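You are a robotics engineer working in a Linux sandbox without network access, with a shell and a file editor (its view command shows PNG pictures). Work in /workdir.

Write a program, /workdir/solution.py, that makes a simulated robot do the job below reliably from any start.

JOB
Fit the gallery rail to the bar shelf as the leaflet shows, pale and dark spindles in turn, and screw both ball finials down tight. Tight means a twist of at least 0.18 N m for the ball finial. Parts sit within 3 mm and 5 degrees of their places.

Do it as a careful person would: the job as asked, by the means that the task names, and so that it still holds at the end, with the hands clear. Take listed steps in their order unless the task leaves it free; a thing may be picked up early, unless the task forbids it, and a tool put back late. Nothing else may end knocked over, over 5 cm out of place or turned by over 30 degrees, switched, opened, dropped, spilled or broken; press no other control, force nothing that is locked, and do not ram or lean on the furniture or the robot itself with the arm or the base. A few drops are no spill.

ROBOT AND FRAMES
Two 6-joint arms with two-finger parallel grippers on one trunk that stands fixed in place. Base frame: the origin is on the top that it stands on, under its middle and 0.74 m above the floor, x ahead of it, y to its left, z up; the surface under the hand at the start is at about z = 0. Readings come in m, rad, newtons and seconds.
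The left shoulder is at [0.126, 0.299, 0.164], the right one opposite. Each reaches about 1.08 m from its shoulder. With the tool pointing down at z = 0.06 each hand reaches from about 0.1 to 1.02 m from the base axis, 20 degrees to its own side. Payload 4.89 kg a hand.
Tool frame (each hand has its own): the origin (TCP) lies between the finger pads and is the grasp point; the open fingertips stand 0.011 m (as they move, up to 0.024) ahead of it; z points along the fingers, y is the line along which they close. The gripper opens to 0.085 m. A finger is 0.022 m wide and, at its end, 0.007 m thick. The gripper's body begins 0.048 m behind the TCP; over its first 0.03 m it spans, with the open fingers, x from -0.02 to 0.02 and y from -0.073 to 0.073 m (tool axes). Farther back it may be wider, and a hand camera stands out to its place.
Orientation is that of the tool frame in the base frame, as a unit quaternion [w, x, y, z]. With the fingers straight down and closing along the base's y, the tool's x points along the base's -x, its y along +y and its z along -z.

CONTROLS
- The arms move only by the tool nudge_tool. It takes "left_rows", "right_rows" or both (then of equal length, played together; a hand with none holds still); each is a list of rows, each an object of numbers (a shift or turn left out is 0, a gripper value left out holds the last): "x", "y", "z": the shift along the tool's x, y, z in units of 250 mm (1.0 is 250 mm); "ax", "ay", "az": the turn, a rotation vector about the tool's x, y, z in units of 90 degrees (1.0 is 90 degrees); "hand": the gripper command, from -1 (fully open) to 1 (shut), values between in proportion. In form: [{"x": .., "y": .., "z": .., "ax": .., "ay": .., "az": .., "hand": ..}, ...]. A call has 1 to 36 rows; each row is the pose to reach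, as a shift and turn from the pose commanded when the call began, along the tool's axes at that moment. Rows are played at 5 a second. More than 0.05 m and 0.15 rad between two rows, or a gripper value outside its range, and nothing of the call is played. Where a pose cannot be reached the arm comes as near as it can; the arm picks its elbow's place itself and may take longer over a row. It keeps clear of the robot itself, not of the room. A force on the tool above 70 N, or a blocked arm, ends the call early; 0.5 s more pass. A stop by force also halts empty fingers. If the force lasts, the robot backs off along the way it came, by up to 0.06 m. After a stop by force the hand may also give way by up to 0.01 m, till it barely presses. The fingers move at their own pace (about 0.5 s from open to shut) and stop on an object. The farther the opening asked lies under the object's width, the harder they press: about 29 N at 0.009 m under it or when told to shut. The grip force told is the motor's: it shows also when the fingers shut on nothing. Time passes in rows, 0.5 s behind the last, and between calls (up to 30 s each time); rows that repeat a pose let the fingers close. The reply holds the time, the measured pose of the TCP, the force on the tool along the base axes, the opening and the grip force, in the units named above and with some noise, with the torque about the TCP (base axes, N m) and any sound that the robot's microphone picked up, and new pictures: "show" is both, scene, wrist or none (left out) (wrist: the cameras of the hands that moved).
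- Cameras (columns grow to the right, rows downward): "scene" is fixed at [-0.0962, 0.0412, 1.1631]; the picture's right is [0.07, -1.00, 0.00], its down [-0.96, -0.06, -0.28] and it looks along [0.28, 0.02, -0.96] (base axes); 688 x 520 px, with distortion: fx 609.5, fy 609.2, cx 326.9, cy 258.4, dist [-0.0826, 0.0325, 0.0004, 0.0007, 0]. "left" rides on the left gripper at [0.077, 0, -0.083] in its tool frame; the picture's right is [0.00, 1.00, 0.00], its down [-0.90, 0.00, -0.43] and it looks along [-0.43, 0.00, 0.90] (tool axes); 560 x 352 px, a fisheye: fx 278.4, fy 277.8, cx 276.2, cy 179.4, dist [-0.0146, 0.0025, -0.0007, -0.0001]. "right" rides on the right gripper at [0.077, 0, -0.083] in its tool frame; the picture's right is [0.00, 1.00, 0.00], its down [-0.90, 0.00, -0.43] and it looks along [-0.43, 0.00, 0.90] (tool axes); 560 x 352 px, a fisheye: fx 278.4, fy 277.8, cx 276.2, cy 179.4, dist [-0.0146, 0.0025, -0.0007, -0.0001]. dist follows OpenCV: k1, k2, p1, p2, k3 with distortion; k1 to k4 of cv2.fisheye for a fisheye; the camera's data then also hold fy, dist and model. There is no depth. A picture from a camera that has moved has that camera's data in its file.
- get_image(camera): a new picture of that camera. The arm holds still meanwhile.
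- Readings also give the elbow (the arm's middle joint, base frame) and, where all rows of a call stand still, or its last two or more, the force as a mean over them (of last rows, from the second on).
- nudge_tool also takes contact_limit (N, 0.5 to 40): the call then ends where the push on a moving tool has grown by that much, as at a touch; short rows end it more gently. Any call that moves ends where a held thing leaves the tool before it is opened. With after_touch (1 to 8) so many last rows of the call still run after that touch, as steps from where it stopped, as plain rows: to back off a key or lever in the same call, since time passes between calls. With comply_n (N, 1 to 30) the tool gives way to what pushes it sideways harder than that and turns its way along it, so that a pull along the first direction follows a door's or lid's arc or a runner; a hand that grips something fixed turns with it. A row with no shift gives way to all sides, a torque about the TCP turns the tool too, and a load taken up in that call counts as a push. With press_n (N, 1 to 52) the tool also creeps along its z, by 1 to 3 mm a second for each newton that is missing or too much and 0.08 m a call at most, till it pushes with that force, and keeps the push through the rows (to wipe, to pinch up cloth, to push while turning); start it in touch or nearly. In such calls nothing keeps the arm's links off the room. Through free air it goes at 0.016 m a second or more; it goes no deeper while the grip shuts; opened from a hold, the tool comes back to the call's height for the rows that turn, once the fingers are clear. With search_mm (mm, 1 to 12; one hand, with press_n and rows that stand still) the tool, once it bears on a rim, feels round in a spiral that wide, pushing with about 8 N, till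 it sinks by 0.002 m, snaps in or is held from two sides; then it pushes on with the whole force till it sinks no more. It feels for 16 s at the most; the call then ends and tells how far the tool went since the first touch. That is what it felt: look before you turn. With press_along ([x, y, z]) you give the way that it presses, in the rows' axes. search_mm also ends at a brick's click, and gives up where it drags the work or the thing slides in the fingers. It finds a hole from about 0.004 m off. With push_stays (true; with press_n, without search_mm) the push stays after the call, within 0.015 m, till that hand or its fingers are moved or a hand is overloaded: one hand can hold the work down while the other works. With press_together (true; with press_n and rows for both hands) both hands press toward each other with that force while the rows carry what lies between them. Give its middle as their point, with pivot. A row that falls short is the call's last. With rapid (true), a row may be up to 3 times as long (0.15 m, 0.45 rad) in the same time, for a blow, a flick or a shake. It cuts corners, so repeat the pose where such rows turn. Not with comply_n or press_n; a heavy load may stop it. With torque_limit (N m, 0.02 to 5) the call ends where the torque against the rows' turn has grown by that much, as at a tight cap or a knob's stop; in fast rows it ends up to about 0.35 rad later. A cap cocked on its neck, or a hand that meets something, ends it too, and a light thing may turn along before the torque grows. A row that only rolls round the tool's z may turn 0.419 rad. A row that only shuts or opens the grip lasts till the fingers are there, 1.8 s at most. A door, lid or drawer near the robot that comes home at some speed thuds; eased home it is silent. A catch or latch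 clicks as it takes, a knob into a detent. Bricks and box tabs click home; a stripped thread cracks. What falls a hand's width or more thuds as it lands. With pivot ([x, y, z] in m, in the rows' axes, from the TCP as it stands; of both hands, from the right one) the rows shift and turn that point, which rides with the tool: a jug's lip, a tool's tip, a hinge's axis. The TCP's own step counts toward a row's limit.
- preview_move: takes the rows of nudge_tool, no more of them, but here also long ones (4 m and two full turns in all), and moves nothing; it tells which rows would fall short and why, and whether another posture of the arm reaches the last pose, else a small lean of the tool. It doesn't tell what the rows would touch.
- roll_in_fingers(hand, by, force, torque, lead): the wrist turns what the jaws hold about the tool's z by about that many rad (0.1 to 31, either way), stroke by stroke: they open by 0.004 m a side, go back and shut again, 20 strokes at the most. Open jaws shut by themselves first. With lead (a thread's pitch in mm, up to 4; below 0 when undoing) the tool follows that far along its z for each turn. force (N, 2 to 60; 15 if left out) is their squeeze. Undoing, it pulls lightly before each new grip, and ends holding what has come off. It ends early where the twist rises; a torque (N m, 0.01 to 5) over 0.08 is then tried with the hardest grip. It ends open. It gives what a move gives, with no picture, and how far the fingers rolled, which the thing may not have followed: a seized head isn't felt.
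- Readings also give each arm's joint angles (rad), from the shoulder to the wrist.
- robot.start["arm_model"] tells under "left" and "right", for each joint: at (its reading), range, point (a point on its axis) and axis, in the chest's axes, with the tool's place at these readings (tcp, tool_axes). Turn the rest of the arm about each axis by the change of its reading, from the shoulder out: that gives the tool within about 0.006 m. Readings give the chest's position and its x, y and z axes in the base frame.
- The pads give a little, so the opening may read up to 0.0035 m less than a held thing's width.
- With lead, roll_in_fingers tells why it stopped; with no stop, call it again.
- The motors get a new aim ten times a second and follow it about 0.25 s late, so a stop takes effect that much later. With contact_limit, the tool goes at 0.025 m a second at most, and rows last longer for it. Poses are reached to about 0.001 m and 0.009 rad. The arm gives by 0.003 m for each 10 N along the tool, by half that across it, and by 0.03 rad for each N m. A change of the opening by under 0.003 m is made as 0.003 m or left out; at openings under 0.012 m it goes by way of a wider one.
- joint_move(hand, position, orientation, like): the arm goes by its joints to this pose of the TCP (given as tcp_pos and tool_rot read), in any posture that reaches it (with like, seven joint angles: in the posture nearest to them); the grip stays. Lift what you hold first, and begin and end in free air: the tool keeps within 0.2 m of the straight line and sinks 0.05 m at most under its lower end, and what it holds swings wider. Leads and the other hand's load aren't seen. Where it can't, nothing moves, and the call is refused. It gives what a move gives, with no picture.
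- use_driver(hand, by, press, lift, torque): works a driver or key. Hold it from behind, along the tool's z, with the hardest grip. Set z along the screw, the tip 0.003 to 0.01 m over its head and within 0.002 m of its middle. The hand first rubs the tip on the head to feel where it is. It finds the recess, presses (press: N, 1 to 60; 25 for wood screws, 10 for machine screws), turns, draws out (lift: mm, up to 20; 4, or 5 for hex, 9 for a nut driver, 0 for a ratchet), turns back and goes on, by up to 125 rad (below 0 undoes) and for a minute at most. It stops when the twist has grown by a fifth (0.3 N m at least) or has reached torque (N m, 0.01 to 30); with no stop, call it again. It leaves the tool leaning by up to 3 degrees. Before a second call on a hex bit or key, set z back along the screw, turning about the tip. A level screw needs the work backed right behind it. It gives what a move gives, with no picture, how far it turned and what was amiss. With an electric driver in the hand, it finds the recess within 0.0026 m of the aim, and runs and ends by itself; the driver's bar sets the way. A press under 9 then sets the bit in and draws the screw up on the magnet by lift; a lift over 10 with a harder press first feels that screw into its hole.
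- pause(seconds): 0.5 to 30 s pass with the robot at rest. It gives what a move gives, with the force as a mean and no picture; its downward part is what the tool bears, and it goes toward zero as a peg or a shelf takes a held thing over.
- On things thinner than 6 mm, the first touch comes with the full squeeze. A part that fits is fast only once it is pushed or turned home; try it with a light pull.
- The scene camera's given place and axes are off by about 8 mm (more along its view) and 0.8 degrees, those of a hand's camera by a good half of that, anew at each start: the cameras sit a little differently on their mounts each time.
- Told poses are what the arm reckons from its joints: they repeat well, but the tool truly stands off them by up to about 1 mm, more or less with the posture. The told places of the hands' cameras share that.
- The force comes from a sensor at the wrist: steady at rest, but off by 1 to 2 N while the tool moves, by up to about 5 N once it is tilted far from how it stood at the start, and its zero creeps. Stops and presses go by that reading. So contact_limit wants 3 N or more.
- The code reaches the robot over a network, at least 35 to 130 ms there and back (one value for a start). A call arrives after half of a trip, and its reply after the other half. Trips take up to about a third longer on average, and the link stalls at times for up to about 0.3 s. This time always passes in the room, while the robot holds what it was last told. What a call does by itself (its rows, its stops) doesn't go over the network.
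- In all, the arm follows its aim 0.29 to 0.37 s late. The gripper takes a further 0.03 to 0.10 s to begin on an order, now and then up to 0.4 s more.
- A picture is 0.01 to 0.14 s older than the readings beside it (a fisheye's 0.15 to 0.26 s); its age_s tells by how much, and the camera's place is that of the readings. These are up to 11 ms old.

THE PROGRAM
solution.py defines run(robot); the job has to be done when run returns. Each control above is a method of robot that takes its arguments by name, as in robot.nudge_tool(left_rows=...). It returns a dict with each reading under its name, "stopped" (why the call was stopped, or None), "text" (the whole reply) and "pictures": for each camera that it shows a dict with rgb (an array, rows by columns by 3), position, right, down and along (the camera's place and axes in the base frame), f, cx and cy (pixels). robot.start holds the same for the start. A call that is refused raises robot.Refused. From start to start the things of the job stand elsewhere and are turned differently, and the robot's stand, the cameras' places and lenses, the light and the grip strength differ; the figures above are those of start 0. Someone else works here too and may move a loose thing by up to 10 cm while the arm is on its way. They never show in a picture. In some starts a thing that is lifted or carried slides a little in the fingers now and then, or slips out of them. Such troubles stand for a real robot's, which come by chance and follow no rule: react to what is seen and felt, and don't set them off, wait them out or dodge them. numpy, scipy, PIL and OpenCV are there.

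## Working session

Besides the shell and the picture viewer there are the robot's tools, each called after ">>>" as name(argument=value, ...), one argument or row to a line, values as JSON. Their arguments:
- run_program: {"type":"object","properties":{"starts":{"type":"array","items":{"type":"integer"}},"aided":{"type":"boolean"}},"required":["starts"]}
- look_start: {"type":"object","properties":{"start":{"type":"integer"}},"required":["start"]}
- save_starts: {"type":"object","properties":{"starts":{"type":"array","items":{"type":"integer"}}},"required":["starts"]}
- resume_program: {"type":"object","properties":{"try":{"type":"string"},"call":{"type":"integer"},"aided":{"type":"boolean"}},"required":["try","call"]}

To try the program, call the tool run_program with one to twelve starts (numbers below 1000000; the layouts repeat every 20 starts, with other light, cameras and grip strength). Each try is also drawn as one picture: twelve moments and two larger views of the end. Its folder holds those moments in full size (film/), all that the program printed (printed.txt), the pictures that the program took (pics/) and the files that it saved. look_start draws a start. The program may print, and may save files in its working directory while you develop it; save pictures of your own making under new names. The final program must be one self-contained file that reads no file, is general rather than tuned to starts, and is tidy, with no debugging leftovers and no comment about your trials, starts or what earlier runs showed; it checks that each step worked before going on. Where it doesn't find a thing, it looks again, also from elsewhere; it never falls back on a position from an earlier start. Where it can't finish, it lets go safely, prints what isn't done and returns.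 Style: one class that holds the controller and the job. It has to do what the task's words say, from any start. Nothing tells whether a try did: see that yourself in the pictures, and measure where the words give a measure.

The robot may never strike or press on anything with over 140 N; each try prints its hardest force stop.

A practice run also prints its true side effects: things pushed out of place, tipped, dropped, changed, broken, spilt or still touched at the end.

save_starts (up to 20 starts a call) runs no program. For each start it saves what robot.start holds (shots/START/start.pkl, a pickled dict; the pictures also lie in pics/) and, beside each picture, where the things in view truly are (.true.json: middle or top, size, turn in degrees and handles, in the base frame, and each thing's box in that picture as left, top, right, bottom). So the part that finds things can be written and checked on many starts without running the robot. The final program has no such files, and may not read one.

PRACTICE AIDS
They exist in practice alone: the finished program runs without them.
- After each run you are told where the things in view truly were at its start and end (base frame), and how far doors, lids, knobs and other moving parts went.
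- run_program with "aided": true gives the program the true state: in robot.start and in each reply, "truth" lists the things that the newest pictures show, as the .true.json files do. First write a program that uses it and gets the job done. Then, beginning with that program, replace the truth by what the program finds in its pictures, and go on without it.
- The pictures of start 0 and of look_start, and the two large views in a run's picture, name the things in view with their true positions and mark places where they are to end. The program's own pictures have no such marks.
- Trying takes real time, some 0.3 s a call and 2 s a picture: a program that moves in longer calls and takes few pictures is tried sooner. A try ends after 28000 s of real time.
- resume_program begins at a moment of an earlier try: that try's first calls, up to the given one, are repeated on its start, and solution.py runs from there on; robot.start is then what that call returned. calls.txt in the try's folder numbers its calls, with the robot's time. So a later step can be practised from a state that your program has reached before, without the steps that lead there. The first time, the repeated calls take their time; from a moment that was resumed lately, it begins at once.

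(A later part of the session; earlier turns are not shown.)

```bash
cd /workdir; cat src/00_head.py src/10_geom.py src/12_fit.py
```

```text
"""Fits the gallery rail to the bar shelf: spindles, end posts, hand rail, ball finials.

Everything is found with the two hand cameras, which are first calibrated on the shelf's row of holes.
Lengths are in metres, angles in radians, places in the base frame.
"""
from contextlib import suppress
from functools import cache
from itertools import combinations, product
from types import SimpleNamespace

import cv2
import numpy as np
from scipy.ndimage import minimum_filter1d
from scipy.optimize import least_squares
from scipy.spatial import cKDTree
from scipy.spatial.transform import Rotation


class Item(SimpleNamespace):
    """A plain record that equals itself alone."""
    __eq__, __ne__, __hash__ = object.__eq__, object.__ne__, object.__hash__


class Setback(Exception):
    """A step that did not work out as things stood."""


# A fit to pictures that show too little ends in a ValueError.
TROUBLES = (Setback, ValueError)

X, Y, Z = np.eye(3)
DEG = np.pi / 180

# The robot.
SIDE = {'left': 1, 'right': -1}
OTHER = {'left': 'right', 'right': 'left'}
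UPPER_ARM, FOREARM, WRIST_SHIFT, WRIST_LINK, TOOL_LENGTH = 0.425, 0.392, 0.134, 0.1, 0.242
LINK_BULGES = (0.0, 0.026, 0.008, 0.03, 0.0, 0.004, 0.0)
JOINT_LOW = np.array([-0.9, -1.3, 0.3, -1.0, 0.4, -2.95])
JOINT_HIGH = np.array([2.2, 1.7, 2.8, 4.6, 2.74, 2.95])
JOINT_COST = np.array([2.0, 2.0, 1.5, 1.0, 1.0, 0.8])
PARKED = np.array([1.05, -0.1, 0.4, 0.3, 1.571, 0.0])
FULL_OPENING, AMPLE_ROOM = 0.085, 0.018
POOR_WAY = 2.6

# The kit.
SHELF_TOP, HOLE_INSET = 0.034, 0.025
PITCH, HOLE_RADIUS = 0.042, 0.004
STUD_AT, STUD_TOP, STUD_RADIUS = 0.168, 0.119, 0.003
TENON, RAIL_TOP = 0.01, 0.074
TIGHT, JUST_TIGHT = 0.27, 0.22
LEAFLET_LEAN = 21 * DEG

# Turned parts have their axis along z: cylinders as (from, to, radius) up from the foot, balls as (height, radius).
# Boxes have their length along x. A part is pinched at the first of its `grips`, given from its middle, where it is
# `width` across, with the fingertips `depth` beyond that point; it comes to its seat from `rise` above. The other
# grips serve to fetch a lying part out of a tight place.
SPINDLE = dict(length=0.083, width=0.0145, grips=(0.024, -0.0095, -0.0285), depth=0.021, rise=0.04, balls=[],
               cylinders=np.array([(0, 83, 3.7), (10, 16, 8.5), (10, 70, 5.6), (21, 47, 7), (25, 39, 8.7),
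                                   (61, 70, 7)]) / 1000)
PALE = Item(name='pale spindle', material='pale', **SPINDLE)
DARK = Item(name='dark spindle', material='dark', **SPINDLE)
POST = Item(name='end post', material='wood', length=0.06, width=0.022, grips=(0.019, 0.0), depth=0.018,
            rise=0.11, balls=[], cylinders=np.array([(0, 14, 11), (0, 60, 10), (46, 60, 11)]) / 1000)
FINIAL = Item(name='ball finial', material='brass', length=0.034, width=0.027, grips=(0.0035,), depth=0.011, rise=0.035,
              balls=[(0.0205, 0.0135)], cylinders=np.array([(0, 14, 10)]) / 1000)
RAIL = Item(name='hand rail', material='wood', length=0.38, width=0.024, grips=(0.0,), depth=0.007, rise=0.055,
            half=np.array([0.19, 0.012, 0.007]))
RAIL_ON_EDGE = Item(name='hand rail', material='wood', length=0.38, width=0.014, grips=(0.007,), depth=0.005,
                    rise=0.055, half=np.array([0.19, 0.007, 0.012]))
SHELF = Item(name='bar shelf', material='wood', length=0.39, half=np.array([0.195, 0.08, 0.017]))

# The leaflet's steps: each part, its place along the row of holes, and the height of its middle over the shelf.
STEPS = ([(PALE, k * PITCH, 0.0315) for k in (-3, -1, 1, 3)] + [(DARK, k * PITCH, 0.0315) for k in (-2, 0, 2)]
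         + [(POST, k * STUD_AT, 0.03) for k in (-1, 1)] + [(RAIL, 0, 0.067)]
         + [(FINIAL, k * STUD_AT, 0.091) for k in (-1, 1)])

# The clear middle of the bench, and the corners of the space in which parts are carried.
OPEN_BENCH = np.array([0.4, 0.1, 0.0])
CARRY_WITHIN = np.array([(0.14, -0.33, 0.0), (0.52, 0.42, 0.21)])

# The bench in stretches: the hand that pictures each, its middle, half its width, and the camera's places.
STRETCHES = [
    ('left', (0.23, -0.28), 0.22, [(0.23, -0.2, 0.33), (0.33, -0.08, 0.3), (0.16, -0.08, 0.28)]),
    ('right', (0.32, 0.38), 0.22, [(0.24, 0.27, 0.3), (0.42, 0.38, 0.27), (0.36, 0.22, 0.31), (0.27, 0.33, 0.28)]),
    ('right', (0.15, 0.04), 0.24, [(0.14, 0.12, 0.33), (0.2, -0.04, 0.33), (0.3, 0.06, 0.3)]),
    ('right', (0.46, 0.14), 0.22, [(0.46, 0.22, 0.33), (0.42, 0.04, 0.35), (0.33, 0.14, 0.3)]),
    ('right', (0.5, 0.42), 0.2, [(0.42, 0.38, 0.27), (0.5, 0.28, 0.3), (0.36, 0.25, 0.3)]),
]

# Colours as log(red / green), log(green / blue) and log(green), less those of the shelf's wood:
# material, mean, spread, and how closely the first two go together.
COLOURS = [
    ('table', (-0.035, -0.19, -0.5), (0.025, 0.035, 0.45), 0.5),
    ('table', (-0.012, -0.17, -1.15), (0.028, 0.045, 0.35), 0.85),
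    ('wood', (0.03, 0.0, -0.25), (0.035, 0.06, 0.5), 0.8),
    ('pale', (-0.15, -0.2, -0.45), (0.025, 0.035, 0.4), 0.7),
    ('dark', (0.03, -0.18, -1.45), (0.065, 0.06, 0.28), 0.8),
    ('dark', (0.045, -0.195, -1.0), (0.045, 0.06, 0.3), 0.9),
    ('dark', (-0.11, -0.3, -0.85), (0.035, 0.035, 0.35), 0.7),
    ('grey', (-0.275, -0.37, -0.1), (0.025, 0.03, 0.45), 0.4),
    ('black', (-0.27, -0.39, -1.4), (0.05, 0.06, 0.4), 0.4),
    ('black', (-0.14, -0.3, -1.75), (0.05, 0.055, 0.25), 0.7),
    ('mat', (-0.475, -0.26, -0.5), (0.04, 0.04, 0.5), 0.0),
    ('cloth', (-0.085, 0.47, -0.1), (0.018, 0.13, 0.35), 0.4),
    ('brass', (0.02, 0.45, -0.5), (0.045, 0.13, 0.4), 0.5),
    ('brass', (-0.14, 0.2, 0.3), (0.06, 0.11, 0.25), 0.85),
]

# ---------------------------------------------------------------- geometry

def unit(v):
    v = np.asarray(v, float)
    return v / np.maximum(np.linalg.norm(v, axis=-1, keepdims=True), 1e-12)


def turn(rotvec):
    return Rotation.from_rotvec(rotvec).as_matrix()


def turn_of(matrix):
    return Rotation.from_matrix(matrix).as_rotvec()


def heading(angle):
    return np.array([np.cos(angle), np.sin(angle), 0.0])


def frame(z, x):
    """Axes (as columns) with this z, and x as near to the given one as it can be."""
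    z = unit(z)
    x = unit(x - z * (x * z).sum(-1, keepdims=True))
    return np.stack([x, np.cross(z, x), z], -1)


def box(centre, axes, size):
    return Item(centre=np.asarray(centre, float), axes=axes, half=np.asarray(size) / 2, radius=0.0)


def rod(a, b, radius):
    """A rod with round ends, as a box of no width with a radius."""
    a, b = np.asarray(a, float), np.asarray(b, float)
    along = b - a + 1e-9 * Z
    return Item(centre=(a + b) / 2, axes=frame(along, np.array([0.6, 0.7, 0.1])),
                half=Z * np.linalg.norm(along) / 2, radius=radius)


def distance_to(solid, points):
    over = np.abs((points - solid.centre) @ solid.axes) - solid.half
    x, y, z = np.moveaxis(over, -1, 0)
    outside = np.sqrt(np.maximum(x, 0) ** 2 + np.maximum(y, 0) ** 2 + np.maximum(z, 0) ** 2)
    return outside + np.minimum(np.maximum(np.maximum(x, y), z), 0) - solid.radius


def finger_reach(opening):
    """How far the fingertips stand ahead of the TCP."""
    return np.sqrt(0.057 ** 2 - (opening / 2 - 0.006) ** 2) - 0.0328


@cache
def hand_balls(opening):
    """The fingers, then the gripper's body and its camera, as rows of (x, y, z, radius) in the tool frame."""
    tip, half = finger_reach(opening), opening / 2
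    fingers, body = [], [(0.085, 0, -0.095, 0.028), (0.05, 0, -0.115, 0.022)]
    for s in (1, -1):
        fingers += [(x, s * (half + 0.0035), tip - back, 0.0035)
                    for x in (-0.0078, 0, 0.0078) for back in (0.003, 0.01, 0.018, 0.026)]
        fingers += [(x, s * (half + 0.009), tip - back, 0.008) for x in (-0.005, 0.005) for back in (0.028, 0.04)]
        knuckle, root = np.array([half + 0.011, tip - 0.048]), np.array([0.047 + 0.3 * half, -0.058])
        for t in (0, 0.5, 1):
            y, z = knuckle + t * (root - knuckle)
            body += [(x, s * y, z, 0.012) for x in (-0.007, 0.007)]
        body += [(x, s * (half + 0.0255), tip - 0.051, 0.007) for x in (-0.008, 0.008)]
        body += [(0, s * 0.042, -0.075, 0.022), (0, s * 0.015, -0.068, 0.021)]
    body += [(0, 0, z, 0.04) for z in (-0.095, -0.12, -0.145)]
    return np.array(fingers), np.array(body)


# ---------------------------------------------------------------- pictures

def project(view, points):
    """Pixels (column, row) of points in a fisheye picture."""
    c = (np.asarray(points) - view.eye) @ view.axes
    r = np.hypot(c[..., 0], c[..., 1]) + 1e-12
    t = np.arctan2(r, c[..., 2])
    bent = t * (1 + np.polyval(np.append(view.dist[::-1], 0), np.minimum(t * t, 2)))
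    return c[..., :2] * (bent / r)[..., None] * view.focus + view.middle


def sample(image, pixels, how=cv2.INTER_LINEAR):
    """An image's values at pixels of any shape; zero outside the image."""
    flat = pixels.reshape(-1, 2).astype(np.float32)
    grid = np.vstack([flat, np.zeros((-len(flat) % 256 or 256, 2), np.float32)]).reshape(-1, 256, 2)
    values = cv2.remap(image, grid, None, how).reshape((-1,) + image.shape[2:])
    return values[:len(flat)].reshape(pixels.shape[:-1] + image.shape[2:])


def level_grid(xs, ys, z, step):
    x, y = np.meshgrid(np.arange(*xs, step), np.arange(*ys, step), indexing='ij')
    return np.stack([x, y, np.full_like(x, z)], -1)


def patches(view, grid):
    """The picture laid out on a grid of points, and where it has anything to show."""
    pixels = project(view, grid)
    return sample(view.rgb, pixels), sample(view.free, pixels) > 0.99


def ring(radius, count):
    angles = np.arange(count) * 2 * np.pi / count
    return radius * np.column_stack([np.cos(angles), np.sin(angles), np.zeros(count)])


def dark_spots(view, grid, radius):
    """Where a level grid of 1 mm shows holes: spots much darker than all of a ring round them."""
    rgb, seen = patches(view, grid)
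    red = cv2.GaussianBlur(rgb[..., 0], (0, 0), 1.2) + 4
    size = round(radius * 1000)
    rim = cv2.circle(np.zeros((2 * size + 1,) * 2, np.uint8), (size, size), size, 1)
    depth = cv2.GaussianBlur(np.maximum(1 - red / cv2.erode(red * seen + 1, rim), 0), (0, 0), 1)
    return grid[(depth > 0.25) & (depth == cv2.dilate(depth, np.ones((11, 11))))]


def rows_of_holes(spots, count):
    """(middle, direction) of each straight row of so many spots, one pitch apart."""
    rows, tree = [], cKDTree(spots)
    for a, b in combinations(spots, 2):
        if abs(np.linalg.norm(b - a) / (PITCH * (count - 1)) - 1) < 0.05:
            misses, nearest = tree.query(np.linspace(a, b, count))
            if misses.max() < 0.003:
                rows.append((spots[nearest].mean(0), unit(b - a)))
    return rows


def edge_marks(view, points, outward, reach, strength):
    """Looks across a level outline for its edge: the pixels found, the ways looked, and how clear each edge is."""
    pixels = project(view, points)
    across = unit(project(view, points + 1e-4 * np.cross(Z, outward)) - pixels) @ np.array([[0, 1], [-1, 0]])
    steps = np.arange(-reach - 1.5, reach + 1.6, 0.5)
    lines = pixels[:, None] + across[:, None] * steps[:, None]
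    colours = sample(view.rgb, lines)
    score = strength(colours[:, :-4], colours[:, 4:])
    steps = steps[2:-2]
    best = np.argmax(score[:, 1:-1] * (1 - 0.3 * (steps[1:-1] / reach) ** 2), 1) + 1
    before, peak, after = (score[np.arange(len(score)), best + k] for k in (-1, 0, 1))
    shift = steps[best] + np.clip(0.25 * (before - after) / np.minimum(before - 2 * peak + after, -1e-6), -0.5, 0.5)
    seen = sample(view.free, lines).min(1) > 0.99
    return pixels + across * shift[:, None], across, np.clip(peak, 0, 1) * seen


def fit_outline(views, outline, spread, reaches, strength, start=None):
    """Fits parameters, each zero within its spread, so that outline(parameters, view) lies on the pictures' edges.

    The outline gives the view to use, points, their outward directions and weights. Returns the parameters and the
    share of the outline that lies on a clear edge.
    """
    found = np.zeros(len(spread)) if start is None else start / spread
    for reach in reaches:
        marks = []
        for view in views:
            view, points, outward, weights = outline(found * spread, view)
            pixels, across, clear = edge_marks(view, points, outward, reach, strength)
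            marks.append((pixels, across, clear * weights, weights * (sample(view.free, pixels) > 0.99)))

        def misses(scaled):
            outlines = (outline(scaled * spread, view) for view in views)
            return np.concatenate([((project(view, points) - pixels) * across).sum(1)
                                   for (view, points, *_), (pixels, across, *_) in zip(outlines, marks)])

        clear = np.concatenate([mark[2] for mark in marks])
        for _ in range(3):
            miss = misses(found)
            slopes = np.column_stack([misses(found + 1e-3 * step) - miss for step in np.eye(len(found))]) / 1e-3
            weights = clear / (1 + (miss / max(reach / 3, 0.6)) ** 2)
            found = found - np.linalg.solve(slopes.T @ (slopes * weights[:, None]) + np.eye(len(found)),
                                            slopes.T @ (miss * weights) + found)
    on_edge = np.minimum(2 * clear, 1) * (np.abs(misses(found)) < 1)
    return found * spread, on_edge.sum() / max(sum(mark[3].sum() for mark in marks), 1)


def darker_inside(inner, outer):
    return 2 * (outer[..., 0] - inner[..., 0]) / (outer[..., 0].max(1, keepdims=True) + 10)
```

```bash
cd /workdir; cat src/14_parts.py
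```

```text
def materials(rgb, wood):
    """For each material, how likely each pixel is to show it."""
    smooth = cv2.GaussianBlur(rgb, (0, 0), 0.6) + 6
    red, green, blue = np.moveaxis(np.log(smooth / (wood + 6).astype(np.float32)), -1, 0)
    grain = (1.2 / smooth[..., 1]) ** 2
    odds = {'other': np.full_like(green, 1.0)}
    for name, mean, spread, together in COLOURS:
        a, b, c = red - green - mean[0], green - blue - mean[1], green - mean[2]
        aa, bb, ab = spread[0] ** 2 + grain, spread[1] ** 2 + grain, together * spread[0] * spread[1]
        size = aa * bb - ab ** 2
        far = (a * a * bb - 2 * a * b * ab + b * b * aa) / size + (c / spread[2]) ** 2
        odds[name] = odds.get(name, 0) + (1 + far / 8) ** -5.5 / (np.sqrt(size) * spread[2])
    total = sum(odds.values())
    return {name: value / total for name, value in odds.items()}


def part_at(kind, middle, axes):
    return Item(kind=kind, middle=middle, axes=axes)


def upright(axis):
    """Axes for a turned part with this axis."""
    return frame(axis, np.array([0.6, 0.7, 0.1]))


def tilt_of(axes):
    return np.arccos(np.clip(axes[2, 2], -1, 1))


def inside(kind, middles, axes, eye, sight):
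    """How far each line of sight passes inside a part's outline, for rows of its middles and axes."""
    if hasattr(kind, 'half'):
        local = sight @ axes
        moment = np.abs(np.cross(np.einsum('ni,nij->nj', eye - middles, axes)[:, None], local))
        span = np.abs(local) @ np.abs(np.cross(np.eye(3), kind.half))
        return ((span - moment) / np.sqrt(np.maximum(1 - local ** 2, 1e-6))).min(-1)
    to, axes, sight = (np.float32(v) for v in (middles - axes[..., 2] * kind.length / 2 - eye, axes[..., 2], sight))
    cosine, reach = axes @ sight.T, to @ sight.T
    sine = np.sqrt(np.maximum(1 - cosine ** 2, 1e-5))
    along = (reach * cosine - (to * axes).sum(1)[:, None]) / sine
    across = np.sqrt(np.maximum((to ** 2).sum(1)[:, None] - reach ** 2 - along ** 2, 0))
    depth = np.full_like(across, -1)
    for low, high, radius in kind.cylinders.tolist():
        cap = np.abs(cosine) * np.sqrt(np.maximum(radius ** 2 - across ** 2, 0))
        past = np.maximum(low * sine - along, along - high * sine)
        depth = np.maximum(depth, np.minimum(radius - across, cap - past))
    for height, radius in kind.balls:
        depth = np.maximum(depth, radius - np.hypot(across, along - height * sine))
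    return depth


def inside_part(part, eye, sight):
    return inside(part.kind, part.middle[None], part.axes[None], eye, sight)[0]


def lowest(kind, axes):
    """How far a part with these axes reaches below its middle."""
    if hasattr(kind, 'half'):
        return np.abs(axes[..., 2, :]) @ kind.half
    up, level = axes[..., 2, 2], np.hypot(axes[..., 0, 2], axes[..., 1, 2])
    drops = [radius * level - (height - kind.length / 2) * up for *ends, radius in kind.cylinders for height in ends]
    return np.max(drops + [radius - (height - kind.length / 2) * up for height, radius in kind.balls], 0)


def evidence(view, part, margin, step, known, anyhow=False):
    """Lines of sight, this far apart, in and round a part's outline: how much each shows its material, and counts.

    Known parts that hide it, or that are of the same material, say nothing. With anyhow, it may be turned any way.
    """
    to, radius = part.middle - view.eye, part.kind.length * 0.6 + margin
    offsets = level_grid((-radius, radius), (-radius, radius), 0, step).reshape(-1, 3)
    sight = unit(to + offsets[np.linalg.norm(offsets, axis=1) < radius] @ frame(to, view.axes[:, 0]).T)
    if not anyhow:
        sight = sight[inside_part(part, view.eye, sight) > -margin]
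    pixels = project(view, view.eye + sight)
    share, counts = sample(view.shares[part.kind.material], pixels), sample(view.free, pixels) > 0.99
    for other in known:
        hides = other.kind is not SHELF and np.linalg.norm(other.middle - view.eye) < np.linalg.norm(to)
        mute = (hides & (share < 0.5)) | ((other.kind.material == part.kind.material) & (share > 0.3))
        if np.any(mute):
            counts &= ~(mute & (inside_part(other, view.eye, sight) > -0.0012))
    return Item(eye=view.eye, sight=sight[counts], share=share[counts], step=step)


def soft(depth, blur):
    return 0.5 + 0.5 * np.tanh(depth / blur)


def settle(part, samples, blurs, free=(1,) * 6):
    """Moves a part till its outline covers what the pictures show of its material.

    Free tells which of the shifts along its axes and the turns about them may change.
    """
    kind, middle, axes = part.kind, part.middle, part.axes
    levers = np.array([0.012, 0.19, 0.19]) if kind is RAIL else np.full(3, kind.length / 2)
    probes = np.vstack([np.zeros(6), np.diag(free)]) * 1e-4
    swings = turn(probes[:, 3:] / levers)
    for blur in blurs:
        normal, pull = np.eye(6) * 0.5, np.zeros(6)
        for seen in samples:
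            cover = soft(inside(kind, middle + probes[:, :3] @ axes.T, axes @ swings, seen.eye, seen.sight), blur)
            slopes = (cover[1:] - cover[0]) * 1e4 * seen.step
            normal += slopes @ slopes.T
            pull += slopes @ (seen.share - cover[0]) * seen.step * 1000
        step = np.clip(np.linalg.solve(normal, pull), -3, 3) / 1000
        middle, axes = middle + axes @ step[:3], axes @ turn(step[3:] / levers)
    return part_at(kind, middle, axes)


def gain(parts, samples, blur):
    """How well each of these poses of a part explains the pictures: the area of its material covered, less the rest."""
    middles, axes = np.array([part.middle for part in parts]), np.array([part.axes for part in parts])
    return sum(soft(inside(parts[0].kind, middles, axes, seen.eye, seen.sight), blur) @ (2 * seen.share - 1)
               * seen.step ** 2 for seen in samples)


def match(part, samples):
    """The share of a part's outline that its material fills, less what spills over: 1 at best."""
    filled = room = 0
    for seen in samples:
        depth = inside_part(part, seen.eye, seen.sight)
        filled += seen.share[depth > 0.001].sum() - seen.share[(depth < -0.0015) & (depth > -0.005)].sum()
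        room += np.sum(depth > 0.001)
    return filled / (room + 100)


def standing(kind, near):
    """Guesses for a turned part that stands close by a point."""
    span = (-0.3 * kind.length, 0.31 * kind.length)
    feet = np.vstack([level_grid(span, span, height, kind.length / 10).reshape(-1, 3) for height in (0, 0.01)])
    return [part_at(kind, near * [1, 1, 0] + foot + kind.length / 2 * Z, np.eye(3)) for foot in feet]


def any_way_round(kind, near):
    """Guesses for a turned part at a point, pointing all ways."""
    guesses = []
    for tilt, count in ((0, 1), (30, 6), (60, 9), (90, 16), (120, 9), (150, 6), (180, 1)):
        for yaw, slide in product(np.arange(count) * 2 * np.pi / count, (-0.25, 0, 0.25)):
            axes = upright(heading(yaw) * np.sin(tilt * DEG) + Z * np.cos(tilt * DEG))
            middle = near + slide * kind.length * axes[:, 2]
            guesses.append(part_at(kind, np.append(middle[:2], max(middle[2], lowest(kind, axes))), axes))
    return guesses


def fit_part(guesses, views, known):
    """The pose of a part that best explains the pictures, from the best few of some guesses, with its match."""
    kind = guesses[0].kind
    centre = part_at(kind, np.mean([guess.middle for guess in guesses], 0), guesses[0].axes)
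    step = np.clip(kind.length / 28, 0.0012, 0.003)
    coarse = [evidence(view, centre, 0.02, step, known, kind is not RAIL) for view in views]
    tried = []
    for i in np.argsort(-gain(guesses, coarse, 0.002)):
        if len(tried) < 5 and all(guesses[i].axes[:, 2] @ other.axes[:, 2] < 0.85 for other in tried):
            tried.append(guesses[i])
    tried = [settle(part, coarse, [0.003] * 4 + [0.0015] * 4) for part in tried]
    if kind is not RAIL and kind is not POST:
        tried += [settle(part_at(kind, part.middle, part.axes * [1, -1, -1]), coarse, [0.0015] * 4) for part in tried]
    best = tried[np.argmax(gain(tried, coarse, 0.001))]
    fine = [evidence(view, best, 0.008, 0.0015 if kind is RAIL else 0.0008, known) for view in views]
    best = settle(best, fine, [0.001] * 4 + [0.0006] * 4)
    best = squared_up(best, fine)
    best.match = match(best, fine)
    return kind is RAIL and by_its_holes(best, views) or best


def by_its_holes(rail, views):
    """A rail that lies on a broad face, measured by the holes in the upper one; None if they do not show there."""
    along = rail.axes[:, 0]
    axes = frame(np.cross(along, np.cross(Z, along)), along)
    grid = rail.middle + level_grid((-0.24, 0.24), (-0.03, 0.03), RAIL.half[2], 0.001) @ axes.T
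    spots = [dark_spots(view, grid, 0.007) for view in views]
    numbers = [np.round((found - rail.middle) @ along / PITCH) for found in spots]

    def moved(p):
        return part_at(RAIL, rail.middle + axes @ p[:3] / 1000, axes @ turn(np.append(0, p[3:]) / 200))

    def holes(p, view, number):
        part = moved(p)
        return project(view, part.middle + (np.outer(number * PITCH, X) + RAIL.half[2] * Z) @ part.axes.T)

    def misses(p):
        return [holes(p, view, number) - project(view, found) for view, number, found in zip(views, numbers, spots)]

    p = np.zeros(5)
    for loss in ('soft_l1', 'cauchy'):
        p = least_squares(lambda p: np.append(np.vstack(misses(p)), 0.03 * p), p, loss=loss).x
    seen = [number[np.linalg.norm(miss, axis=1) < 1.5] for number, miss in zip(numbers, misses(p))]
    if sum(len(number) > 3 for number in seen) < 2:
        return None
    seen, rail = np.concatenate(seen), moved(p)
    rail.middle += (max(seen.max() - 4, 0) + min(seen.min() + 4, 0)) * PITCH * rail.axes[:, 0]
    rail.match = len(seen) / sum(sample(view.free, holes(p, view, np.arange(-4, 5))).sum() for view in views)
    return rail if rail.match > 0.7 else None


def squared_up(part, samples):
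    """A part that nearly stands upright does so exactly, and a rail that nearly lies on a face lies flat on it."""
    kind, axes = part.kind, part.axes
    if kind is RAIL:
        roll = np.arctan2(axes[2, 1], axes[2, 2])
        quarters = np.round(roll / (np.pi / 2))
        if abs(roll - quarters * np.pi / 2) < 30 * DEG:
            axes = axes @ turn((quarters * np.pi / 2 - roll) * X)
        axes = axes @ turn(-np.pi * (quarters // 2) * X)
        return settle(part_at(kind, part.middle, axes), samples, [0.0006] * 3, (1, 1, 1, 0, 1, 1))
    if axes[2, 2] < (0 if kind is POST else -1 if kind is FINIAL else -0.8):
        axes = axes * [1, -1, -1]
    if tilt_of(axes) < (18 if kind is FINIAL else 8) * DEG:
        axes = np.eye(3)
    return settle(part_at(kind, part.middle, axes), samples, [0.0006] * 3, (1, 1, 1, 0, 0, 0))


def best_patch(level, grid, template, yaws):
    """Where a map on a level grid best shows a pattern, given as weights over (along, across): (score, place, axes)."""
    step = grid[1, 0, 0] - grid[0, 0, 0]
    span = (-step * (0.23 // step), 0.23)
    offsets = level_grid(span, span, 0, step)
    best = (-np.inf,)
    for yaw in yaws:
        axes = turn(yaw * Z)
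        weights = np.float32(template(offsets @ axes[:, 0], offsets @ axes[:, 1]))
        weights /= np.where(weights > 0, weights[weights > 0].sum(), -weights[weights < 0].sum())
        score = cv2.filter2D(np.float32(level), -1, weights, borderType=cv2.BORDER_CONSTANT)
        if score.max() > best[0]:
            best = (score.max(), grid.reshape(-1, 3)[score.argmax()], axes)
    return best


def outlined(half, border=0.012):
    """The pattern of a rectangle against its surroundings."""
    def template(along, across):
        out = np.maximum(np.abs(along) - half[0], np.abs(across) - half[1])
        return (out < 0) * 2.0 - (out < border)
    return template


def solid_of(part):
    if hasattr(part.kind, 'half'):
        return box(part.middle, part.axes, 2 * part.kind.half)
    radius = max([*part.kind.cylinders[:, 2], *(radius for _, radius in part.kind.balls)])
    end = part.axes[:, 2] * (part.kind.length / 2 - radius * 0.7)
    return rod(part.middle - end, part.middle + end, radius)


def balls_of(part):
    """A part as rows of (x, y, z, radius)."""
    solid = solid_of(part)
    long = np.argmax(solid.half)
    radius = solid.radius + np.sort(solid.half)[1]
    stops = np.linspace(-1, 1, int(solid.half[long] / 0.007) + 2) * solid.half[long]
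    return np.column_stack([solid.centre + stops[:, None] * solid.axes[:, long], np.full(len(stops), radius)])


def spins_of(part):
    """All the ways to give the axes of a part as it lies."""
    if hasattr(part.kind, 'half'):
        return [part_at(part.kind, part.middle, part.axes * [k, k, 1]) for k in (1, -1)]
    ends = (1, -1) if part.kind is POST and tilt_of(part.axes) > 45 * DEG else (1,)
    return [part_at(part.kind, part.middle, spun) for end in ends
            for spun in frame(end * part.axes[:, 2], Z + 1e-3 * X) @ turn(np.arange(0, 360, 15)[:, None] * DEG * Z)]


def tool_for(part, hold):
    """The tool's pose with a part in this pose, where hold is the part's pose in the tool frame."""
    axes = part.axes @ hold.axes.T
    return part.middle - axes @ hold.middle, axes


def carried(hold, place, axes):
    return part_at(hold.kind, place + axes @ hold.middle, axes @ hold.axes)


def hold_of(part, place, axes):
    return part_at(part.kind, (part.middle - place) @ axes, axes.T @ part.axes)


def pinched(part, lean, grip, shallow=0.0):
    """How to hold a part with the tool leaning so from its z: deep in the fingers, but with them off its ground.

    Where that leaves only a corner of the pads, the part is kept as far from their side as from their end.
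    """
    kind = part.kind
    axes = (turn(lean * Y) * [-1, 1, -1]).T
    down = -(part.axes @ axes.T)[2]
    depths = np.linspace(1 - shallow, 0.2, 40) * kind.depth
    asides = np.clip(down[0] / 0.3, -1, 1) * np.maximum(0.011 - depths, 0)
    drops = depths * down[2] + 0.011 * abs(down[0]) - asides * down[0] + (kind.width / 2 + 0.012) * abs(down[1])
    best = np.argmax(np.append(drops[:-1] < lowest(kind, part.axes) + grip * part.axes[2, 2] - 0.0024, True))
    pad = np.array([asides[best], 0, finger_reach(kind.width) - depths[best]])
    return part_at(kind, pad - grip * axes[:, 2], axes)


def graspable(part):
    """A part as it is to be gripped: a rail that stands on its narrow side is gripped across its thickness."""
    if part.kind is RAIL and abs(part.axes[2, 1]) > abs(part.axes[2, 2]):
        return part_at(RAIL_ON_EDGE, part.middle, part.axes @ turn(-np.sign(part.axes[2, 1]) * np.pi / 2 * X))
    return part


def resting(kind, spot, how):
    """Poses in which to leave a part at a spot: 1 ready to be fitted, 2 lying, 3 leaning so that it sinks down."""
    if hasattr(kind, 'half'):
        rolls = () if how > 1 else (0,) if kind is RAIL else (-48, 48)
        turns = [frame(Z, Y) @ turn(roll * DEG * X) for roll in rolls]
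    elif how == 1:
        turns = [np.eye(3)] * (kind in (POST, FINIAL))
    else:
        tilt = (55 if how == 3 else 81 if kind is FINIAL else 90) * DEG
        turns = [turn(yaw * DEG * Z) @ turn(tilt * Y) for yaw in (90, 270, 135, 225, 45, 315, 180, 0)]
    return [part_at(kind, np.append(spot[:2], lowest(kind, axes)), axes) for axes in turns]


def slant_cost(axes):
    """What it costs that the tool slants from pointing straight down."""
    slant = np.pi - tilt_of(axes)
    return 0.5 * slant * (1 + slant)


def is_good(move):
    return move is not None and move.take.cost < POOR_WAY
```

```bash
cd /workdir; cat src/40_find.py; cat dev/rep.py dev/t.py dev/dbg.py dev/job.py
```

```text
    # ------------------------------------------------------------ finding the parts

    @staticmethod
    def agreed(views, material, grid, known=(), blur=0.0):
        """How much the views together show a material at these points, and how many of them see each point."""
        total, count = np.zeros((2,) + grid.shape[:-1])
        for view in views:
            pixels, share = project(view, grid), view.shares[material]
            if blur:
                share = cv2.GaussianBlur(share, (0, 0), blur * view.focus[0] / view.eye[2])
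            seen = sample(view.free, pixels) > 0.99
            for part in known:
                if part.kind.material == material:
                    seen[seen] = inside_part(part, view.eye, unit(grid[seen] - view.eye)) < -0.002
            total, count = total + sample(share, pixels) * seen, count + seen
        return total / np.maximum(count, 1), count

    def detect_turned(self, kind, views, centre, radius, count):
        """Adds up to so many turned parts of a kind, seen round a point, to the loose ones. Tells whether it did."""
        grid = np.stack([level_grid((-radius, radius), (-radius, radius), z, 0.004)
                         for z in (0.01, 0.022, 0.035, 0.048, 0.06)]) + centre * [1, 1, 0]
        share, seen = self.agreed(views, kind.material, grid, self.known(), 0.003)
        narrow = [cv2.morphologyEx(layer, cv2.MORPH_TOPHAT, np.ones((11, 11))) for layer in share]
        score = narrow * seen / (seen + 0.3) * (seen >= 2)
        level, score = score.argmax(0), cv2.GaussianBlur(score.max(0), (0, 0), 1)
        peaks = np.argwhere((score > 0.35) & (score == cv2.dilate(score, np.ones((7, 7)))))
        peaks = [grid[level[i, j], i, j] for i, j in sorted(peaks, key=lambda at: -score[tuple(at)])]
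        solids = [self.leaflet] + self.mast + list(self.bases.values())
        tries, wanted = count + 8, count
        for near in peaks:
            taken = solids + [solid_of(part) for part in self.known() if part.kind is kind]
            if count and tries and all(distance_to(solid, near) > 0.006 for solid in taken):
                tries -= 1
                count -= self.take_in(self.fit_turned(kind, near, views))
        return count < wanted

    def detect_rail(self, views, centre, radius):
        best, span = [], (-radius - 0.15, radius + 0.15)
        for z in (0.02, 0.045, 0.115):
            grid = level_grid(span, span, z, 0.004) + centre * [1, 1, 0]
            wood = self.agreed(views, 'wood', grid, self.known())[0]
            best.append(best_patch(wood, grid, outlined(RAIL.half), np.arange(0, 180, 2.5) * DEG))
        score, place, axes = max(best, key=lambda patch: patch[0])
        if score > 0.25:
            guesses = [part_at(RAIL, place + up * Z, axes @ turn(roll * DEG * X))
                       for roll in (-45, 0, 45, 90) for up in (-0.012, -0.006, 0, 0.008)]
            self.take_in(fit_part(guesses, views, self.known()))

    def fit_turned(self, kind, near, views):
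        fits = [fit_part(guesses(kind, near), views, self.known()) for guesses in (standing, any_way_round)]
        return max(fits, key=lambda part: part.match * self.rests(part))

    def rests(self, part):
        """Whether a part is at a height at which something could bear it."""
        bottom = part.middle[2] - lowest(part.kind, part.axes)
        over_shelf = distance_to(solid_of(self.shelf_body()), part.middle * [1, 1, 0]) < 0.01
        return -0.006 < bottom < (0.028 if not over_shelf else 0.13 if part.kind is RAIL else 0.045)

    def take_in(self, part, least=0.47):
        """Accepts a fitted part as a loose one, if it matches the pictures so well and rests on something."""
        good = part.match > least and self.rests(part)
        self.note('  found' if good else '  rejected', self.describe(part))
        if good:
            self.loose.append(part)
        return good

    def missing(self, kind):
        return (sum(seat.kind is kind and not seat.filled for seat in self.seats)
                - sum(part.kind is kind for part in self.loose + [self.load[hand] for hand in SIDE if self.load[hand]]))

    def survey(self, hand, centre, radius, eyes, earlier=()):
        """Pictures a stretch of the bench and finds afresh what lies in it. Returns the pictures."""
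        centre = np.append(centre, 0.02)
        views = [*earlier, *(view for eye in eyes for view in self.look(hand, centre, np.array(eye), [X, -X]))]
        if len(views) < 2:
            return views
        self.loose = [part for part in self.loose if np.abs(part.middle - centre)[:2].max() > radius - 0.03]
        if self.missing(RAIL):
            self.detect_rail(views, centre, radius)
        for kind in (PALE, POST, FINIAL, DARK):
            # Each part that is found makes those behind it easier to tell apart.
            while self.missing(kind) and self.detect_turned(kind, views, centre, radius, self.missing(kind)):
                continue
        self.map_clutter(views, centre, radius)
        return views

    def find_leaflet(self, hand):
        """The leaflet stands like a roof on the bench: its front board leans back from where the paper begins."""
        def front_edge(along, back):
            paper = (np.abs(along) < 0.21) & (back > 0) & (back < 0.03)
            return 2.0 * paper - ((np.abs(along) < 0.228) & (np.abs(back) < 0.03))

        grid = level_grid((0.3, 0.65), (-0.7, 0.1), 0, 0.004)
        for eye in ([0.3, -0.18, 0.42], [0.33, -0.08, 0.45]):
            views = self.look(hand, np.array([0.43, -0.27, 0]), np.array(eye), [X, -X])
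            score, place, axes = best_patch(self.agreed(views, 'grey', grid)[0], grid, front_edge,
                                            np.arange(-120, -59, 1.5) * DEG)
            self.note('leaflet', score, place, turn_of(axes)[2] / DEG)
            if score > 0.4:
                leaning = axes @ turn(-LEAFLET_LEAN * X)
                self.leaflet = box(place + leaning @ [0, 0.08, 0.143], leaning, [0.44, 0.172, 0.3])
                return

    def map_clutter(self, views, centre, radius):
        """Notes points on the low things that the fingers should keep off: boards, rests, the block and the duster."""
        def layer(material, z):
            grid = level_grid((-radius, radius), (-radius, radius), z, 0.004) + centre * [1, 1, 0]
            share = self.agreed(views, material, grid)[0]
            filled = cv2.morphologyEx(np.uint8(share > 0.7), cv2.MORPH_OPEN, np.ones((3, 3))) > 0
            return Item(grid=grid, share=share, filled=filled, blur=share * (1 - share))

        # A grey thing is as high as the level at which the pictures agree best on its outline.
        low, high = layer('grey', 0.006), layer('grey', 0.02)
        things = cv2.connectedComponents(np.uint8(low.share + high.share > 0.3))[1]
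        high.filled &= np.bincount(things.ravel(), (low.blur - 1.15 * high.blur).ravel())[things] > 0
        layers = [low, high] + [layer('cloth', z) for z in (0.006, 0.014, 0.022, 0.03)]
        farther = self.clutter.data[np.abs(self.clutter.data - centre)[:, :2].max(1) > radius]
        self.clutter = cKDTree(np.vstack([farther] + [level.grid[level.filled] for level in layers]))

    def find(self, kind):
        """The loose parts of a kind; the bench is searched, stretch by stretch, if none is known."""
        for _ in range(len(STRETCHES) + 1):
            parts = [part for part in self.loose if part.kind is kind]
            if parts:
                return parts
            self.survey(*STRETCHES[self.stretch])
            self.stretch = (self.stretch + 1) % len(STRETCHES)
        raise Setback(f'no loose {kind.name} was found')

    def inspect(self, hand, part):
        """Measures a loose part from close by, as it lies now."""
        kind = part.kind
        views = self.look_round(hand, part.middle, 0.22 if kind is RAIL else 0.15, 3, part)
        self.loose.remove(part)
        if len(views) > 1:
            fresh = fit_part([part], views, self.known())
            if kind is not RAIL and (fresh.match < 0.6 or tilt_of(fresh.axes) > 0):
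                fresh = max(fresh, self.fit_turned(kind, part.middle, views), key=lambda fit: fit.match)
            if self.take_in(fresh, 0.38 if np.linalg.norm(fresh.middle - part.middle) < 0.008 else 0.47):
                self.map_clutter(views, fresh.middle, 0.07)
                return fresh
        self.look_near(hand, part.middle)
        raise Setback(f'the {kind.name} was not where it had been')

    def look_near(self, hand, place, earlier=()):
        """Surveys the bench round a place."""
        x, y, s = *place[:2], SIDE[hand]
        eyes = [(x, y, 0.33), (x + 0.1, y + 0.1 * s, 0.3), (x - 0.06, y + 0.12 * s, 0.3)]
        self.survey(hand, (x, y), 0.18, eyes, earlier)
# offline replay of saved shots of whole-job runs
from data import *
KINDS={k.name:k for k in (PALE,DARK,POST,FINIAL,RAIL,SHELF)}
class P(GalleryRailFitter):
    quiet=False
    def note(s,*a):
        if not s.quiet: print(*a)
    def truth_of(s,part):
        T=[t for t in s.T if t['name']==part.kind.name]
        if not T: return ''
        t=min(T,key=lambda t:np.linalg.norm(part.middle-t['centre'])); return 'err%s tilt %s'%(np.round((part.middle-t['centre'])*1000,1),t.get('tilt'))
    def describe(s,p): return '%s %s t%.0f m%.2f %s'%(p.kind.name,np.round(p.middle*1000),tilt_of(p.axes)/DEG,p.match,s.truth_of(p))
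_c={}
def shots(run):
    if run not in _c: _c.clear(); _c[run]=pickle.load(open(glob.glob('/workdir/runs/'+run)[0]+'/shots.pkl','rb'))
    return _c[run]
def scene(run,idx,drop=()):
    D=shots(run); f=P(R0(D['start'])); S=[D['shots'][i] for i in idx]; p=S[-1]
    f.mount[p['hand']]=p['mount']; f.wood[p['hand']]=p['wood']; f.unseen=[]
    K=[part_at(KINDS[n],m,a) for n,m,a in p['known']]
    f.shelf=Item(place=K[0].middle-K[0].axes@[0,SHELF.half[1]-HOLE_INSET,-SHELF.half[2]],axes=K[0].axes)
    f.shelf_level={h:f.shelf.place[2] for h in SIDE}
    for s in f.seats: s.along*=np.sign(f.shelf.axes[1,0])
    for k in K[1:]:
        seat=[s for s in f.seats if s.kind is k.kind and np.linalg.norm(f.seated(s).middle-k.middle)<.001]
        if seat: seat[0].filled=True
        elif k.kind not in drop: f.loose.append(k)
    T={}
    for q in S:
        for t in q.get('truth') or []: T[(t['name'],tuple(t['centre']))]=t
    f.T=list(T.values())
    return f,[f.view_of(q['hand'],q,q['opening']) for q in S]
def marks(run,pat):
    return [(int(re.search(r'#(\d+)\]',l).group(1)),l.strip()) for l in open(glob.glob('/workdir/runs/'+run)[0]+'/log.txt') if re.search(pat,l)]
from data import *
import sys
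run=glob.glob('/workdir/runs/%s*'%sys.argv[1])[0]
D=pickle.load(open(run+'/shots.pkl','rb')); S=D['shots']
ims=[]
for i in map(int,sys.argv[2:]):
    im=cv2.resize(S[i]['rgb'].astype(np.float32),None,fx=.7,fy=.7,interpolation=cv2.INTER_AREA)
    cv2.putText(im,str(i),(5,20),0,.7,(255,255,0),2); ims.append(im)
sheet(ims,3)


import pickle, time, traceback
np.set_printoptions(precision=1, suppress=True, linewidth=220)
RESUME = None
class Dev(GalleryRailFitter):
    def __init__(self, robot):
        self.logf = open('log.txt', 'w'); self.callf = open('allcalls.txt', 'w'); self.shots = []; self.ncall = 0; self.tag = ''; self.text = ''
        if RESUME:
            self.__dict__.update(pickle.load(open('/workdir/runs/' + RESUME, 'rb'))); self.robot = robot; self.state.update(robot.start)
        else:
            self.start0 = dict(robot.start); super().__init__(robot)
    def note(self, *a):
        if a[0] == '  rejected' and 'dark' in a[1] and float(a[1].split(' m')[1][:4]) < .4: return
        print('[%d %.0f #%d]' % (self.ncall, self.state['time_s'], len(self.shots)), *[round(float(x), 4) if isinstance(x, (float, np.floating)) else x for x in a], file=self.logf, flush=True)
        if a[0] == 'STEP': self.tag = a[1]; self.save()
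    log = note
    def said(self):
        return [l[:110] for l in self.text.split('\n') if not l.startswith(('left_', 'right_', 'chest', 'time', 'stopped in')) and 'joints allow' not in l]
    def truth_of(self, part):
        T = [t for t in self.state.get('truth') or [] if t['name'] == part.kind.name]
        if not T: return ''
        t = min(T, key=lambda t: np.linalg.norm(part.middle - t['centre']))
        return 'err%s tilt %s' % ((part.middle - t['centre']) * 1000, t.get('tilt'))
    def describe(self, p):
        return '%s %s t%.0f m%.2f %s' % (p.kind.name, p.middle * 1000, tilt_of(p.axes) / DEG, p.match, self.truth_of(p))
    def describe_hold(self, hand, seen):
        old = self.held(hand); tool = self.pose(hand)[1]; foot = lambda p: p.middle - p.axes[:, 2] * p.kind.length / 2
        d = foot(seen) - foot(old); y = tool[:, 1]
        return 'foot dx %.1f dy %.1f dz %.1f tilt %.1f %s' % (d @ np.cross(y, -Z) * 1000, d @ y * 1000, d[2] * 1000, tilt_of(seen.axes) / DEG, self.truth_of(seen))
    def describe_move(self, m):
        w = m.take
        return 'lean %.0f open %.0f cost %.1f/%.1f to %s %s t%.0f' % (np.arctan2(w.hold.axes[0, 2], -w.hold.axes[2, 2]) / DEG, w.opening * 1000, w.cost, m.cost, 'seat' if m.seat else 'bench', m.goal.middle * 1000, tilt_of(m.goal.axes) / DEG)
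    def call(self, control, **k):
        self.ncall += 1
        r = super().call(control, **k); self.text = r['text']
        h = k.get('hand') or k.get('camera') or ('left' if 'left_rows' in k else 'right')
        print(self.ncall, round(self.state['time_s'], 1), control, h, len(k.get(h + '_rows', [])), {a: b for a, b in k.items() if 'rows' not in a and a not in ('hand', 'camera')},
              np.array(self.state[h + '_tcp_pos']) * 1000, self.force(h), np.array(self.state[h + '_moment']) * 100, self.width(h), self.joints(h) / DEG, r.get('stopped'), [l for l in self.said() if 'joints allow' not in l and l != 'taken'], file=self.callf, flush=True)
        if r.get('stopped') and 'contact_limit' not in k and 'search_mm' not in k and control != 'roll_in_fingers' or 'left the tool' in str(r.get('stopped')): self.note('STOPPED', control, r['stopped'])
        for l in self.said():
            if 'leant' in l or 'out of reach' in l or 'sound' in l or 'heard' in l or 'thud' in l or 'crack' in l: self.note('NOTE', l)
        return r
    def travel(self, hand, posture, *a, **k):
        ok = super().travel(hand, posture, *a, **k)
        if not ok: self.note('NOT ARRIVED', hand, posture / DEG, self.joints(hand) / DEG, self.said())
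        return ok
    def view_of(self, hand, picture, opening):
        self.shots.append(dict(picture, hand=hand, opening=opening, tag=self.tag, truth=self.state.get('truth'), call=self.ncall,
                               mount=self.mount[hand], told=self.told_mount[hand], wood=self.wood.get(hand),
                               known=[(p.kind.name, p.middle, p.axes) for p in self.known()]))
        return super().view_of(hand, picture, opening)
    def save(self):
        pickle.dump(dict(start=self.start0, shots=self.shots), open('shots.pkl', 'wb'))
def run(robot):
    d = Dev(robot); t0 = time.time()
    try: experiment(d)
    except Exception: d.note(traceback.format_exc()); print('EXC')
    d.note('real', time.time() - t0); d.save()
def experiment(d):
    d.do_job()
    d.note('END', [(s.kind.name[0], s.tries, s.done) for s in d.seats if s.tries > 1 or not s.done])
```

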